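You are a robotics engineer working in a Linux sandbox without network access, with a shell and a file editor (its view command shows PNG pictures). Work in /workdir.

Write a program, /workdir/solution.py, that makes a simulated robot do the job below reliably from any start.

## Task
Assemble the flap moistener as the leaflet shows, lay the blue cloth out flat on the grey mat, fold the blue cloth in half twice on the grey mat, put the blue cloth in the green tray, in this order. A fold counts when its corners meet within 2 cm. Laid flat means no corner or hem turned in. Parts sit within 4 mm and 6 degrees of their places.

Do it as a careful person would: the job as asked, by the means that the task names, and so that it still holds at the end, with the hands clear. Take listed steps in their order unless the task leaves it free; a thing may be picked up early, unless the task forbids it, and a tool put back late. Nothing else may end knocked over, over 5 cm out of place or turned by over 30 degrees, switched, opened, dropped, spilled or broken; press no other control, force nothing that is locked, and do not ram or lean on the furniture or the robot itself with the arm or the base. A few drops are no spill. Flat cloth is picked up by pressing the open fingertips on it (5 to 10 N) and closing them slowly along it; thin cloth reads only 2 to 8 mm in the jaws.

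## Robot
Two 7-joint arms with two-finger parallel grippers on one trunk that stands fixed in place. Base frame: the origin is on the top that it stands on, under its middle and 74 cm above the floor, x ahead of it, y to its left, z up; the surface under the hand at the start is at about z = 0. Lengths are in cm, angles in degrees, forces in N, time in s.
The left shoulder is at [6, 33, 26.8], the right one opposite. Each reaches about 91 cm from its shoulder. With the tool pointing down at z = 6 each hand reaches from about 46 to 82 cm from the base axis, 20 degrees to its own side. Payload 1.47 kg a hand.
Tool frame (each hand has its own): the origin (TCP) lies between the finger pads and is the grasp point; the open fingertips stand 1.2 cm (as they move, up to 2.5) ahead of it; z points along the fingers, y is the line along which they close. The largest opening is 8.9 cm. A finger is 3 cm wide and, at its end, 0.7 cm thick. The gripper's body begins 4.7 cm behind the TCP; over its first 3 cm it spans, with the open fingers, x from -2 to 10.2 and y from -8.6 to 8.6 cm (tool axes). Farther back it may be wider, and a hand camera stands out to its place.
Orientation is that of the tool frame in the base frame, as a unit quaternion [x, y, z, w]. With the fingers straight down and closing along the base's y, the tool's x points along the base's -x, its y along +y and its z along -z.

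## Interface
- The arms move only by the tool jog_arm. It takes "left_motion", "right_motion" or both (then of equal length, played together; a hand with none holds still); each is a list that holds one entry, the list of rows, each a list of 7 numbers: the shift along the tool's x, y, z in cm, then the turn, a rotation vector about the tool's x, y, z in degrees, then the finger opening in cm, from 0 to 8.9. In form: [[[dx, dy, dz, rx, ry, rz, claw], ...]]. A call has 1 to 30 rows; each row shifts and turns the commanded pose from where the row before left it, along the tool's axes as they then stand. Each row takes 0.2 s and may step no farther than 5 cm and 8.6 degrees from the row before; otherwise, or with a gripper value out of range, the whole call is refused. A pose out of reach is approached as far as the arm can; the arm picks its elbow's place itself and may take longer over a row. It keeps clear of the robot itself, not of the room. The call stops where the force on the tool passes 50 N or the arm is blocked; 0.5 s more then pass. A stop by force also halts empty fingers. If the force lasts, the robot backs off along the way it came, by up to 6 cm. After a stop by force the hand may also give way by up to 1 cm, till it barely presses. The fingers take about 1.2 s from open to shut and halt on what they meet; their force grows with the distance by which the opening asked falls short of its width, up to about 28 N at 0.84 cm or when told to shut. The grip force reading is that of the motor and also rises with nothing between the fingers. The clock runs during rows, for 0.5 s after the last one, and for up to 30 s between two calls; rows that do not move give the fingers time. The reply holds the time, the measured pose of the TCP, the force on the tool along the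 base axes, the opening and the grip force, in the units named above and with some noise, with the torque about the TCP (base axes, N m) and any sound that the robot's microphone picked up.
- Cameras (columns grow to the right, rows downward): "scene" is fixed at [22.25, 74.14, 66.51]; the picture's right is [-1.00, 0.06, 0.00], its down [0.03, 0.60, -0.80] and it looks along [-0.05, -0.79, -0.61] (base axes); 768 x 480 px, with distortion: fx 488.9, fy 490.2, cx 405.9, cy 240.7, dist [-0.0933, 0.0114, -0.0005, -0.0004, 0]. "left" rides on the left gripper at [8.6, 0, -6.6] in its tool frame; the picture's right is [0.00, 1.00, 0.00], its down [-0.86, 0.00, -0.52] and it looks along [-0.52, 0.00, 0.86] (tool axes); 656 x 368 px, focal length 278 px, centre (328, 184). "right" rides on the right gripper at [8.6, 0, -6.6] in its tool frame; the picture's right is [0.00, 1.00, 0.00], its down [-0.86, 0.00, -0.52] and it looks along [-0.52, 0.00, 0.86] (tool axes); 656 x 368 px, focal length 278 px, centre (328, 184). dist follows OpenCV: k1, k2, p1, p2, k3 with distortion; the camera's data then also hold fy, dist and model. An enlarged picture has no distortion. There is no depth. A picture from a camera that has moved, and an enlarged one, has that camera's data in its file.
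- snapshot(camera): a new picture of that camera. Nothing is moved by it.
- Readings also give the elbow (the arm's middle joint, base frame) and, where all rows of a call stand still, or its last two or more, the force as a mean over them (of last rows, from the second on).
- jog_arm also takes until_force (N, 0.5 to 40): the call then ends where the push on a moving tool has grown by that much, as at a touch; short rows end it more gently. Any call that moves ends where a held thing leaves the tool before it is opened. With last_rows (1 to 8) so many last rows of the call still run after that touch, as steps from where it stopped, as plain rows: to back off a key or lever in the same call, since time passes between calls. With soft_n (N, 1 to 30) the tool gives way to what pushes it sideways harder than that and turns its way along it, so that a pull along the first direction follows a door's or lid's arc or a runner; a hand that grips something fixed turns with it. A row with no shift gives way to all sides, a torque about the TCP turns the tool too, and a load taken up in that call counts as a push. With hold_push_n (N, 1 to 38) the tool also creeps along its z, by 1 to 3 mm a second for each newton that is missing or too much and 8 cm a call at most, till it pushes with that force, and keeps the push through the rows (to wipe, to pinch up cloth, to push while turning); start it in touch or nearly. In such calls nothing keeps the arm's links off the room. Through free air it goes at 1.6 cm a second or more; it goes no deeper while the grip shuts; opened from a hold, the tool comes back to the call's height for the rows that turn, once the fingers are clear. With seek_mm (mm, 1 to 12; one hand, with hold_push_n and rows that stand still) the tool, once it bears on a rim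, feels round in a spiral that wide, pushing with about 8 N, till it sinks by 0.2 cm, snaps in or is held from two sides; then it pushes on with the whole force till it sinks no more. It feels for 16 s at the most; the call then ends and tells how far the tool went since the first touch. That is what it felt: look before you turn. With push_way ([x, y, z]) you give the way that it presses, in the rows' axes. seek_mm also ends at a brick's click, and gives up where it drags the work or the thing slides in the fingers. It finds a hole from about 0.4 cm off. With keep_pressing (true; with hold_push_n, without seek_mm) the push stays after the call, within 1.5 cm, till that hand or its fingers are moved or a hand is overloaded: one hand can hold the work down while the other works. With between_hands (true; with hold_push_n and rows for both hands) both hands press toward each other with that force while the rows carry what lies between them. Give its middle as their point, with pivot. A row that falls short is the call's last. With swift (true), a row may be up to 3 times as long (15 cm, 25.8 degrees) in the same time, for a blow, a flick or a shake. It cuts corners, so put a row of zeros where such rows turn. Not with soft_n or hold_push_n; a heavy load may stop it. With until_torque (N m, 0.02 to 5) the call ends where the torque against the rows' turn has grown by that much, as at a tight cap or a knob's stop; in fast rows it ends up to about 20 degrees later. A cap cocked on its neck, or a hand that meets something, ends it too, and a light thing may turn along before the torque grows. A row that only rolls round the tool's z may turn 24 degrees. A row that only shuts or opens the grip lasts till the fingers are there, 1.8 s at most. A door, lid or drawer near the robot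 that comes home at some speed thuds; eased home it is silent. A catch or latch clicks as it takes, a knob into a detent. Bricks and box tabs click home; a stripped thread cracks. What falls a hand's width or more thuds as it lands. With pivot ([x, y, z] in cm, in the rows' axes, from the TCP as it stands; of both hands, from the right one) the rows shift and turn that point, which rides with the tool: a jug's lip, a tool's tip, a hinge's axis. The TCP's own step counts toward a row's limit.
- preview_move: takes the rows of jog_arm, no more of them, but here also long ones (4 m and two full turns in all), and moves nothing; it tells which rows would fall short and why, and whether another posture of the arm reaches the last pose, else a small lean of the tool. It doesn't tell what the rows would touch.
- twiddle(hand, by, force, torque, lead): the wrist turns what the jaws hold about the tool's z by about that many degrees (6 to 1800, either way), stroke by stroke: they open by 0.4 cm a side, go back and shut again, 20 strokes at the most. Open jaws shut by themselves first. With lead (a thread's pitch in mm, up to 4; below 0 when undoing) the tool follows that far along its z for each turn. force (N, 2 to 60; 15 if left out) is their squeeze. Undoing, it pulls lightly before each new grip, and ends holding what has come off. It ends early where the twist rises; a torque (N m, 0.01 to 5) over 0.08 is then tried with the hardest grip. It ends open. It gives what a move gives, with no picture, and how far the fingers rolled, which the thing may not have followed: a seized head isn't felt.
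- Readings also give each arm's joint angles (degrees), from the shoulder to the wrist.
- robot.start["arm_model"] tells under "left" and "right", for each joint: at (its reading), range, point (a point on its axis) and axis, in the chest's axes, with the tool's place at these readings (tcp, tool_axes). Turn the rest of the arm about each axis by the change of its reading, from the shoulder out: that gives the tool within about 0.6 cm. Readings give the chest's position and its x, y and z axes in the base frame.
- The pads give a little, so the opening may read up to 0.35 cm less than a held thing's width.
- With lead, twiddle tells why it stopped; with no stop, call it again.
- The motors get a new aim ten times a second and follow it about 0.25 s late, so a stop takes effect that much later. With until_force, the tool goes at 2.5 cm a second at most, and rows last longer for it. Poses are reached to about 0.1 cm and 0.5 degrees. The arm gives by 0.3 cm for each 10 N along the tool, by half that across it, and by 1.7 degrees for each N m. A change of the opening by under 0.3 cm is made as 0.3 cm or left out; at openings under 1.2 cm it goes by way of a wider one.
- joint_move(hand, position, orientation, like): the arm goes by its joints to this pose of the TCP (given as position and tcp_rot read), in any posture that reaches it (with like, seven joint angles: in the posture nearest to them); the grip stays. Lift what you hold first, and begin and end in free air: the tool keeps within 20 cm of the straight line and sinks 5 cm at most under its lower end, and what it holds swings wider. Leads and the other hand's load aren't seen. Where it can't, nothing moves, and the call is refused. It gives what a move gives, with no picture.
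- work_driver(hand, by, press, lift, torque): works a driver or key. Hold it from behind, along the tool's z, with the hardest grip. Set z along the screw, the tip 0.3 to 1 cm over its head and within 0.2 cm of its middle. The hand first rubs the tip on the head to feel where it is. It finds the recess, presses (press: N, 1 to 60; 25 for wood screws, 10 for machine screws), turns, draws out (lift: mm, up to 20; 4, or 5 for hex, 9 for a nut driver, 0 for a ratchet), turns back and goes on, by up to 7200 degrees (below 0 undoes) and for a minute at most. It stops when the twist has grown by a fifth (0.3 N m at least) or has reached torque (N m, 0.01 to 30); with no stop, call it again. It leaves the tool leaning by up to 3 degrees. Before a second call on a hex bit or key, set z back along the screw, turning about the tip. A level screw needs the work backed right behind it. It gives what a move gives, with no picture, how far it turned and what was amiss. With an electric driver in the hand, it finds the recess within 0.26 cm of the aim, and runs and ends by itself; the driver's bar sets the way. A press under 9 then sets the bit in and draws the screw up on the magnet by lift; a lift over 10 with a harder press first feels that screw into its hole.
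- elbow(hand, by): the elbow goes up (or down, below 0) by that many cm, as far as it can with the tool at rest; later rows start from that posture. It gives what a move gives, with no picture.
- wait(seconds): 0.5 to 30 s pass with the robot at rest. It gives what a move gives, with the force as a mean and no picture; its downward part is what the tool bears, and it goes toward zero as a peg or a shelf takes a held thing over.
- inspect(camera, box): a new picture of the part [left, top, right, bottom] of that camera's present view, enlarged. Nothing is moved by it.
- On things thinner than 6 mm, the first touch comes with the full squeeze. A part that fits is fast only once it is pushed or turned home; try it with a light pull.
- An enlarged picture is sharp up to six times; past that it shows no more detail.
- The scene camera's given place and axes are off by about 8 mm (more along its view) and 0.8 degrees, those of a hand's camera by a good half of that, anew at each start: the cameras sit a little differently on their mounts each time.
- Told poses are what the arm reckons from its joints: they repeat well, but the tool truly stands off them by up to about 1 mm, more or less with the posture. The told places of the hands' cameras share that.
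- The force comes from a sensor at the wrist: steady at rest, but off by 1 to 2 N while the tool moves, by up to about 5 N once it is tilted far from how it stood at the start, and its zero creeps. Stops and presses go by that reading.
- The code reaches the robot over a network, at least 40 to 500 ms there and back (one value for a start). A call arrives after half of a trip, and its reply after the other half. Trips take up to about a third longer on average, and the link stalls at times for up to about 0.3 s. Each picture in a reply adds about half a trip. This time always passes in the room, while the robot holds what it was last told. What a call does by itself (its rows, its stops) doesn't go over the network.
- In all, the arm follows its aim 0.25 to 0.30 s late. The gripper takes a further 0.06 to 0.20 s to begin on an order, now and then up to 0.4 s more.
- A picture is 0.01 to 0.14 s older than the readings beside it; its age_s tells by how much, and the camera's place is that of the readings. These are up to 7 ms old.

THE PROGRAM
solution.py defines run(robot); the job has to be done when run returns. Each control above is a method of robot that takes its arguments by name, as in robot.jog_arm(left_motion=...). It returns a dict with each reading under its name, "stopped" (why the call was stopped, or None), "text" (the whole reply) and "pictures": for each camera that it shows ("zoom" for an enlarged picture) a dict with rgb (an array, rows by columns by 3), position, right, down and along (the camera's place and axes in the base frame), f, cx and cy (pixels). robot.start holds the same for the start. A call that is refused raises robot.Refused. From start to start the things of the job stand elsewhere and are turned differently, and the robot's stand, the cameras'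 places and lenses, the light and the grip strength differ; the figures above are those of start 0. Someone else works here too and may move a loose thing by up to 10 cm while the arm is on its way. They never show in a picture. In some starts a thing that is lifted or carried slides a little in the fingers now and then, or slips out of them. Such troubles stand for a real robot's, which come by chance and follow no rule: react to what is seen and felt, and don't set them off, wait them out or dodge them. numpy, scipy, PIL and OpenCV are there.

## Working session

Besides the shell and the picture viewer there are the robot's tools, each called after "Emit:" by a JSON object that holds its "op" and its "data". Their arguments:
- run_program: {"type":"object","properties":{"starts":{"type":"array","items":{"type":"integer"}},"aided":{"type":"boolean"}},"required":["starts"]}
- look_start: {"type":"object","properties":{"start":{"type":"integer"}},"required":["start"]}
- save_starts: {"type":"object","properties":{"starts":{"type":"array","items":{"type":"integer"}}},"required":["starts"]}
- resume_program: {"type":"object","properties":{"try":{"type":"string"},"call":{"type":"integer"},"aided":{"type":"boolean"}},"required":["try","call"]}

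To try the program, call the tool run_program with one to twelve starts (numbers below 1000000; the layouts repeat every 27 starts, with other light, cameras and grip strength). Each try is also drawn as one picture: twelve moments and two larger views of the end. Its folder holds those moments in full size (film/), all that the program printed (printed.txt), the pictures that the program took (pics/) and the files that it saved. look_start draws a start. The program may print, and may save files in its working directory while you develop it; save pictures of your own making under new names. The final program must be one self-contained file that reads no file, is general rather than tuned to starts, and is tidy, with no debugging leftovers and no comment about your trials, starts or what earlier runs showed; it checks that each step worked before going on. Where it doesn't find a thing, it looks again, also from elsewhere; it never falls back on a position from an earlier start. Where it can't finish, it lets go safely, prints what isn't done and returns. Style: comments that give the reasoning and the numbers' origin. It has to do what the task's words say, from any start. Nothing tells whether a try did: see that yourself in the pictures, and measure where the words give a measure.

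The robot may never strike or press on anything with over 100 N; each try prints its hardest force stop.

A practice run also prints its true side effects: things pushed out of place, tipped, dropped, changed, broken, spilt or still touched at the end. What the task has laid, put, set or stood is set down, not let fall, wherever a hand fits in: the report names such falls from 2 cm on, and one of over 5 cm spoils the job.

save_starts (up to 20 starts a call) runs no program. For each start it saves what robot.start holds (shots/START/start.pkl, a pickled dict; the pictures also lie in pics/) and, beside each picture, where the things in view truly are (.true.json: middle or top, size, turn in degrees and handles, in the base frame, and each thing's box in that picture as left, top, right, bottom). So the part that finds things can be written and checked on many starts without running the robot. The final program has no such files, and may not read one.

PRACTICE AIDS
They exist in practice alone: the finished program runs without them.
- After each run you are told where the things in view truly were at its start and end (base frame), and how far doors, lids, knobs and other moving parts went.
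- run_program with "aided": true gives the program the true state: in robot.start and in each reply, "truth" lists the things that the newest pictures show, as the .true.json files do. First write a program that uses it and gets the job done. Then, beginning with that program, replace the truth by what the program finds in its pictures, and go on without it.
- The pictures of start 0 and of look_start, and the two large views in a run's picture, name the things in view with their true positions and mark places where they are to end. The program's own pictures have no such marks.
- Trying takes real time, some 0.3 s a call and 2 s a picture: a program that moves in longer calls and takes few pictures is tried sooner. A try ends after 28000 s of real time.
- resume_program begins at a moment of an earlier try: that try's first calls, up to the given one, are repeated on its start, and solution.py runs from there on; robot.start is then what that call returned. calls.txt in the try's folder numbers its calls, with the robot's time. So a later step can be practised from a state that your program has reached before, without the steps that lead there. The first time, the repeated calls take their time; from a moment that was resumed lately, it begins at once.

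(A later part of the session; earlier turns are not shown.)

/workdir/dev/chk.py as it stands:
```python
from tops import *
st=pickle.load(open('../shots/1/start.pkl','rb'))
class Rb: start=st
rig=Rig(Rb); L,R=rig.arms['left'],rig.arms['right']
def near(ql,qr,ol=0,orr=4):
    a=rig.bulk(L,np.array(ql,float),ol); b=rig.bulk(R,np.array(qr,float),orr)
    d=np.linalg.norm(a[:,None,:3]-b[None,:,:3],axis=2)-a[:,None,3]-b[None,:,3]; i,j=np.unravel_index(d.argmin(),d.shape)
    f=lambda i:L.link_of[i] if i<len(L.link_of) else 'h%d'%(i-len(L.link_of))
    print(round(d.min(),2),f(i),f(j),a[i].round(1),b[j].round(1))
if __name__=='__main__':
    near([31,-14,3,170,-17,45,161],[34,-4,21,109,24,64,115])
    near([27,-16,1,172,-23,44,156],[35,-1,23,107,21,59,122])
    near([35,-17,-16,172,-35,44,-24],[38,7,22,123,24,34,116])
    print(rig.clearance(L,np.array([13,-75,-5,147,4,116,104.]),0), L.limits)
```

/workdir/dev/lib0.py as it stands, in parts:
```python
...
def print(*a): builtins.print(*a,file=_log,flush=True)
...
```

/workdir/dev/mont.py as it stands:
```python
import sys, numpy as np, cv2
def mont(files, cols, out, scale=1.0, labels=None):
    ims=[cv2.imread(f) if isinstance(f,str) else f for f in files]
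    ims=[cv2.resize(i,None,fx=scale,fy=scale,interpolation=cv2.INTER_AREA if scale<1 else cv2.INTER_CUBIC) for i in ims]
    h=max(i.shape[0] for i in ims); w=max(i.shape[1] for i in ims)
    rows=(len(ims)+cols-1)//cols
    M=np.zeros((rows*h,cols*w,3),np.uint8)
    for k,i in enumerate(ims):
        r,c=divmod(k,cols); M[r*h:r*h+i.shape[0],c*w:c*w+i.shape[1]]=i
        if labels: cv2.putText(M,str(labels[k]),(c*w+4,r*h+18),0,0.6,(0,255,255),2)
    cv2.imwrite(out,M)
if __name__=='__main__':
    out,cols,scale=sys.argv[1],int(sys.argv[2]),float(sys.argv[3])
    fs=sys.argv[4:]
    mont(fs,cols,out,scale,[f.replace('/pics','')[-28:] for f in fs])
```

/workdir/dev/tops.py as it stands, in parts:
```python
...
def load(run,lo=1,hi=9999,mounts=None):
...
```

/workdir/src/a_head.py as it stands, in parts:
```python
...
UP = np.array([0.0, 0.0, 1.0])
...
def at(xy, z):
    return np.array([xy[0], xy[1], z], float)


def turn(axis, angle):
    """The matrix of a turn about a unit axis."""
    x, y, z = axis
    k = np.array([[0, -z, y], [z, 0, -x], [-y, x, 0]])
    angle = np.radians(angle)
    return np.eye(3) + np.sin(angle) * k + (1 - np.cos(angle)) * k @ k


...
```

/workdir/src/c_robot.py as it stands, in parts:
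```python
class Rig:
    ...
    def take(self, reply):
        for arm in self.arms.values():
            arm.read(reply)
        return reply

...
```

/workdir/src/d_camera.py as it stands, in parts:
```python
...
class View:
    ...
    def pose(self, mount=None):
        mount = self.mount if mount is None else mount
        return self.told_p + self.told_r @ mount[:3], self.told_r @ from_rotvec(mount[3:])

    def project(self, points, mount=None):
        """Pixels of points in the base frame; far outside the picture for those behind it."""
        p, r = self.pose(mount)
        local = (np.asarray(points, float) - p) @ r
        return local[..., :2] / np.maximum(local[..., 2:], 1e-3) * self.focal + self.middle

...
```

View /workdir/view/a.png

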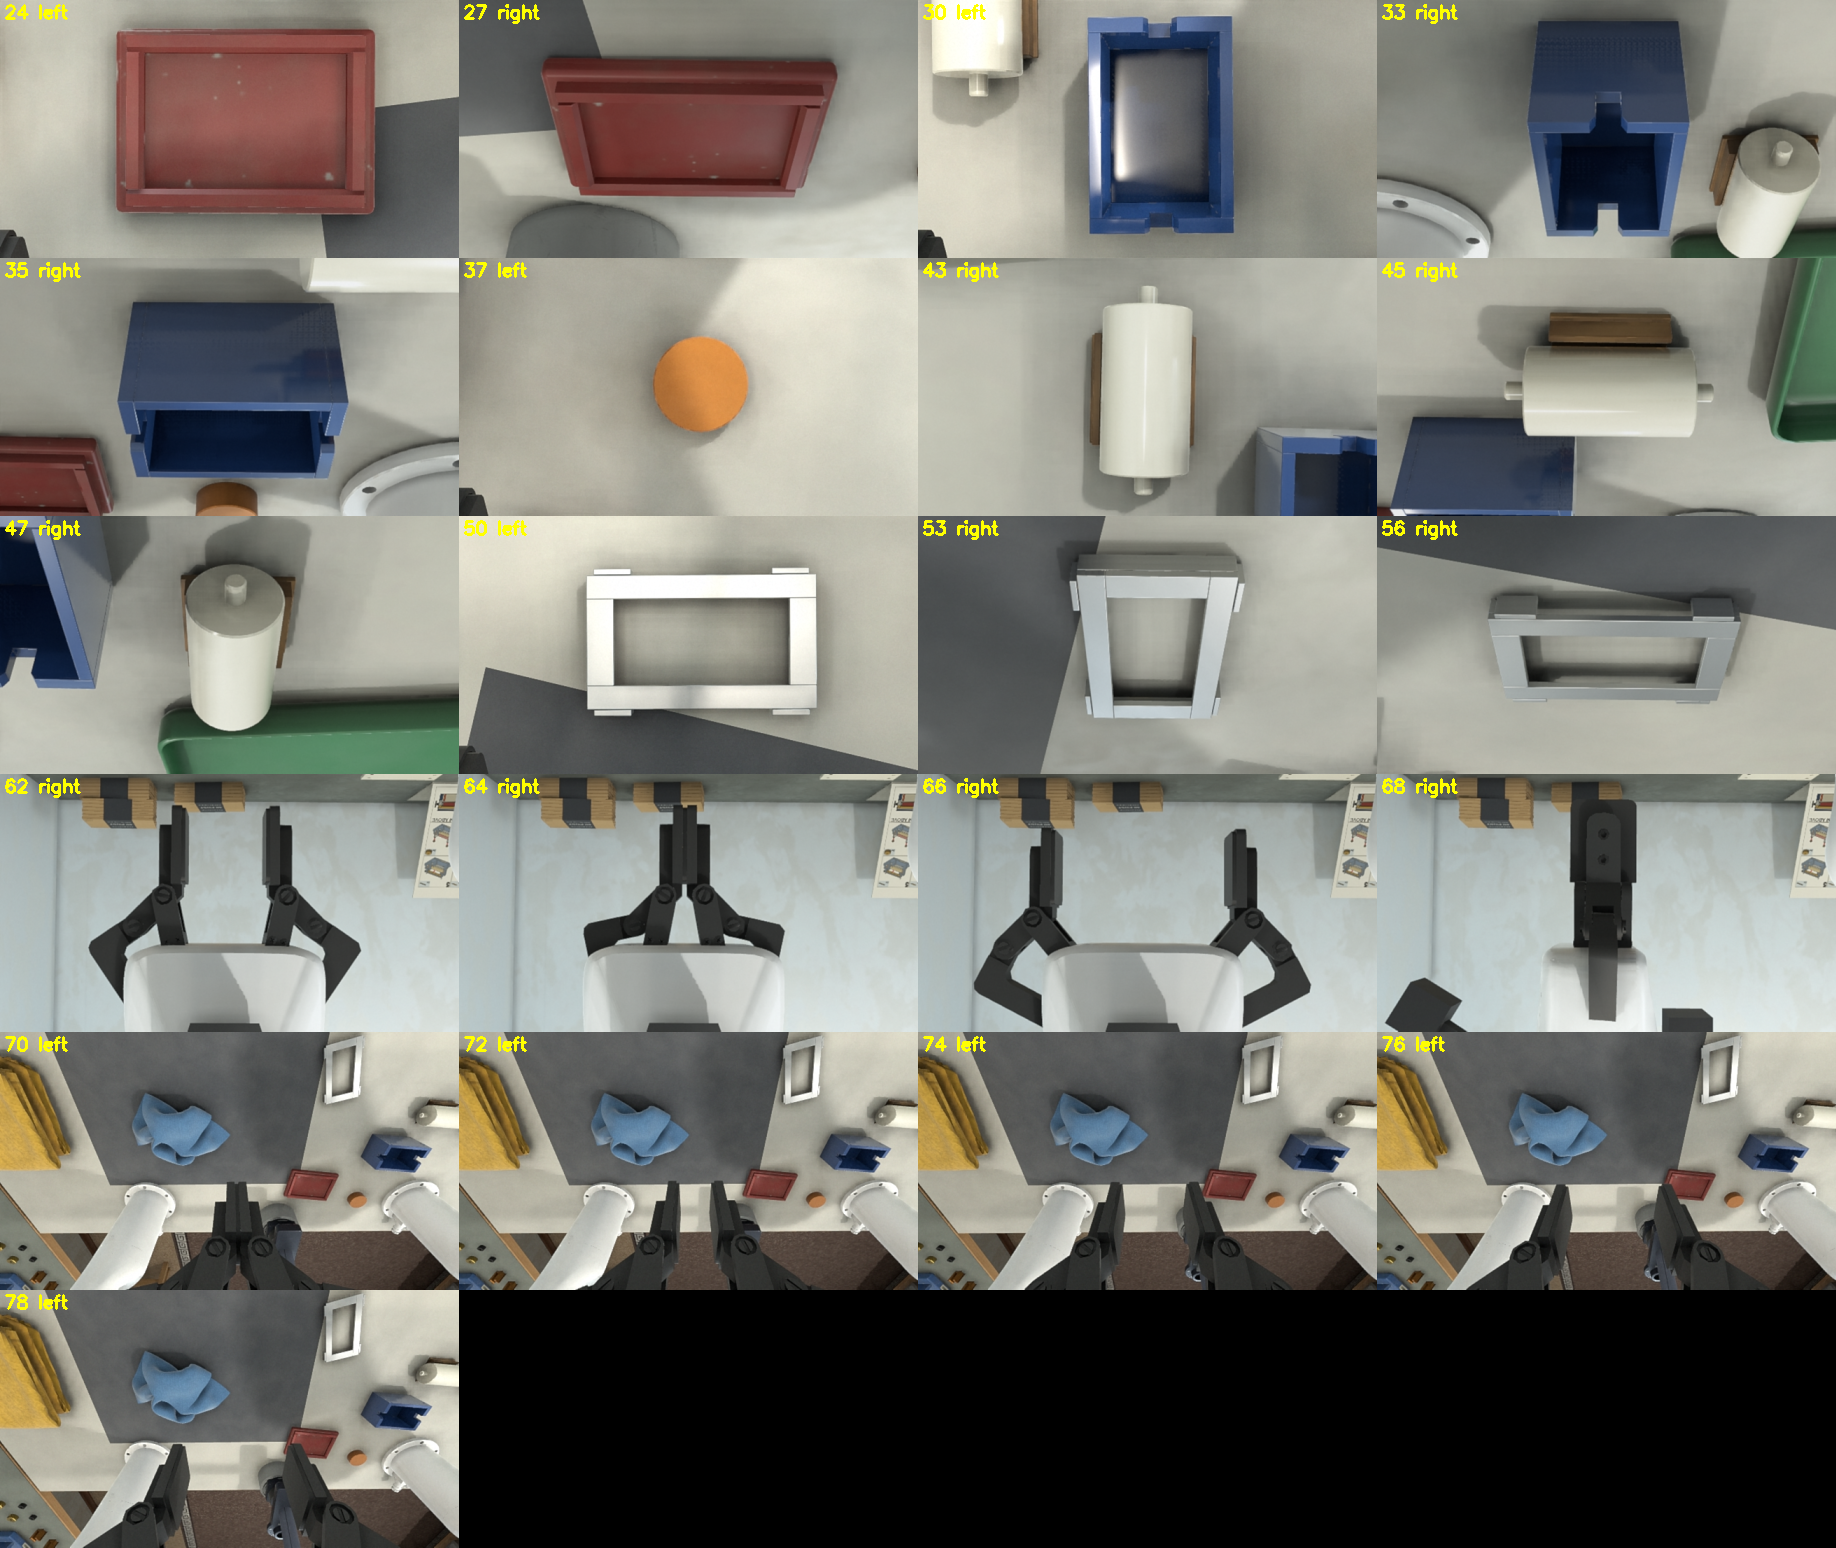

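```bash
cd /workdir; python3 - <<'EOF'
import json,glob,collections
S=collections.defaultdict(set)
for f in glob.glob('shots/*/pics/*.true.json'):
    for t in json.load(open(f))['things']:
        if 'size' in t: S[t['name']].add(tuple(t['size']))
print(dict(S))
EOF
grep -n -i -E "blocked|REFUSED" runs/015_start13/spy.txt | cut -c1-300; sed -n 36,42p runs/015_start13/spy.txt | cut -c1-200
cat > dev/rect.py <<'EOF'
from tops import *
def loadm(run,lo=1,hi=9999): return load(run,lo,hi,pickle.load(open(run+'/mounts.pkl','rb')))
def rect(v,o,ex,ey,xr,yr,s=50,gamma=0.6):
    x=np.arange(xr[0],xr[1],1/s); y=np.arange(yr[1],yr[0],-1/s)
    P=o+x[None,:,None]*ex+y[:,None,None]*ey
    u=v.project(P).astype(np.float32); im=cv2.remap(np.ascontiguousarray(v.rgb[...,::-1]),u[...,0],u[...,1],cv2.INTER_CUBIC)
    im=(255*(im/255.)**gamma).astype(np.uint8)
    for k in np.arange(np.ceil(xr[0]*2)/2,xr[1],0.5):
        c=int(round((k-xr[0])*s)); w=k==int(k)
        for j in np.arange(np.ceil(yr[0]*2)/2,yr[1],0.5): cv2.circle(im,(c,int(round((yr[1]-j)*s))),1 if w and j==int(j) else 0,(0,255,255),-1)
        if w: cv2.putText(im,str(int(k)),(c-5,12),0,0.4,(0,0,255),1)
    for j in np.arange(np.ceil(yr[0]),yr[1]): cv2.putText(im,str(int(j)),(0,int((yr[1]-j)*s)+4),0,0.4,(0,0,255),1)
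    return im
def frame(t):
    R=turn(UP,t['yaw']); return at(t['centre'],0),R[:,0],R[:,1]
EOF
cd dev; python3 - <<'EOF'
from rect import *
rig,vs,T=loadm('../runs/015_start13',22); V={v.n:v for v in vs}; ims=[]
o,ex,ey=frame(T['moistener foot']); ims.append(rect(V[24],o+UP*1.6,ex,ey,(-6.3,6.3),(-4.5,4.5)))
o,ex,ey=frame(T['blue well']); ims.append(rect(V[30],o+UP*5.2,ex,ey,(-6.3,6.3),(-4.5,4.5)))
o,ex,ey=frame(T['steel collar']); ims.append(rect(V[50],o+UP*1.1,ex,ey,(-6.3,6.3),(-4.5,4.5),gamma=1.5))
o,ex,ey=frame(T['white roller']); ims.append(rect(V[43],o+UP*2.2,ey,-ex,(-6.3,6.3),(-4.5,4.5),gamma=1.5))
o,ex,ey=frame(T['blue well']); sg=np.sign((V[33].pose()[0]-o)@ex); ims.append(rect(V[33],o+sg*4.2*ex,ey,UP,(-6.3,6.3),(-1,8)))
for n in (24,30,50,43,27,33,53,56):
    nm={24:'moistener foot',27:'moistener foot',30:'blue well',33:'blue well',43:'white roller'}.get(n,'steel collar'); o,ex,ey=frame(T[nm]); e=V[n].pose()[0]-o; print(n,np.round([e@ex,e@ey,e[2]],2))
v=V[62]; L=rig.arms['left']; rig.take(v.read); ims.append(rect(v,L.p,L.r[:,1],L.r[:,2],(-8,4.6),(-6,3),gamma=0.45))
mont(ims,3,'/workdir/view/a.png')
EOF
```

```text
{'moistener foot': {(11.2, 8.0, 1.6)}, 'blue well': {(8.4, 5.6, 5.2)}, 'felt wick': {(4.0, 4.0, 1.7)}, 'white roller': {(3.8, 3.8, 8.8)}, 'steel collar': {(9.8, 6.3, 1.1)}, 'green tray': {(20.8, 20.8), (21.4, 21.4, 2.2)}, 'moistener leaflet': {(42.0, 19.3, 26.5)}, 'roller chock': {(5.0, 4.8, 1.2)}, 'grey mat': {(46.0, 34.0)}}
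38:38 63 74.7 jog_arm {} R20 p[44.0, -32.64, 23.79] f[-0.4, -0.4, -0.2] o8.87 q[19, -7, -21, 121, 3, 78, 19] stops so far: 1 stopped in row 8 (left hand): the arm was blocked (arm near the other arm); the commanded pose is now the measured one
40:40 joint_move REFUSED it found no way there; nothing moved
36 60 71.4 jog_arm {} L14 p[6.27, -15.56, 14.79] f[0.5, -0.1, 0.4] o8.87 q[69, -2, 19, 148, -10, 2, 12]
37 61  inspect {'camera': 'left', 'box': [218, 122, 438, 246]}
38 63 74.7 jog_arm {} R20 p[44.0, -32.64, 23.79] f[-0.4, -0.4, -0.2] o8.87 q[19, -7, -21, 121, 3, 78, 19] stops so far: 1 stopped in row 8 (left hand): the arm was blocked (arm near the other arm); th
39 68 81.4 jog_arm {} R23 p[21.03, -58.88, 36.03] f[0.0, -0.1, 0.2] o8.87 q[23, -62, -41, 121, -38, 109, 47] stops so far: 1
40 joint_move REFUSED it found no way there; nothing moved
41 73 85.7 jog_arm {} L15 p[40.71, 12.77, 36.14] f[0.3, -0.6, -0.3] o8.87 q[42, -15, -10, 110, -2, 84, 2] stops so far: 1
42 75 88.9 jog_arm {} R12 p[28.6, -23.68, 16.06] f[0.6, -0.3, 0.6] o8.87 q[34, -21, 7, 150, -19, 75, 144] stops so far: 1
24 [ 0.25  0.19 25.82]
30 [-0.21  0.26 27.59]
50 [ 0.21 -0.03 25.73]
43 [-0.08 -0.19 26.96]
27 [-0.08 19.74 15.83]
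33 [-19.8   -0.05  17.6 ]
53 [19.61  0.27 15.45]
56 [-0.27 19.9  15.42]
```

View /workdir/view/a.png

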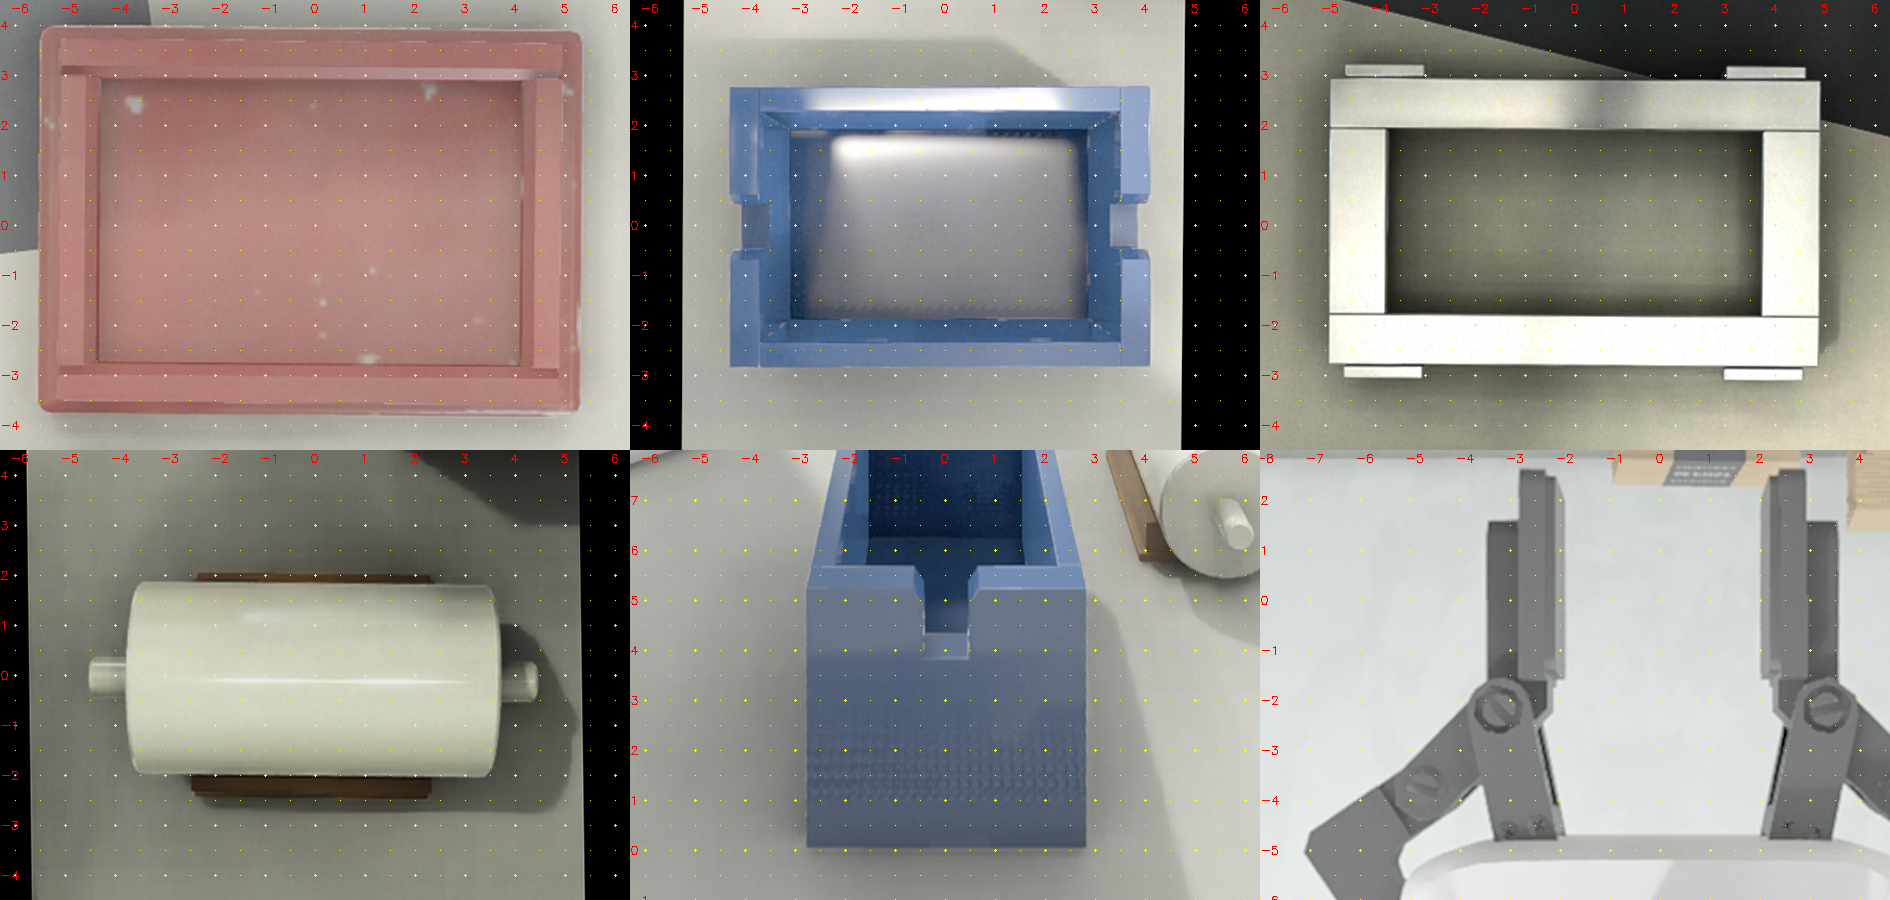

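```bash
cd /workdir/dev
python3 - <<'EOF'
from rect import *
import chk
chk.near([69,-2,19,148,-10,2,12],[19,-7,-21,121,3,78,19],8.9,8.9)
rig,vs,T=loadm('../runs/015_start13',22); V={v.n:v for v in vs}; ims=[]
o,ex,ey=frame(T['moistener foot']); ims.append(rect(V[27],o+4*ey,ex,UP,(-6,0),(-.5,3.5),s=90,gamma=0.7))
o,ex,ey=frame(T['steel collar']); ims.append(rect(V[56],o+3.15*ey,ex,UP,(-6,0),(-.5,3.5),s=90,gamma=0.9))
ims.append(rect(V[53],o+4.9*ex,ey,UP,(-4,2),(-.5,3.5),s=90,gamma=0.9))
o,ex,ey=frame(T['moistener foot']); ims.append(rect(V[27],o-2.9*ey,ex,UP,(-6,0),(-.5,3.5),s=90,gamma=0.7))
o,ex,ey=frame(T['steel collar']); ims.append(rect(V[56],o-1.85*ey,ex,UP,(-6,0),(-.5,3.5),s=90,gamma=0.7))
ims.append(rect(V[53],o-3.75*ex,ey,UP,(-4,2),(-.5,3.5),s=90,gamma=0.7))
mont(ims,3,'/workdir/view/a.png')
EOF
```

```text
0.96 h8 2 [  6.9 -19.7  25.4   2.2] [  3.9 -26.9  27.    4.8]
```

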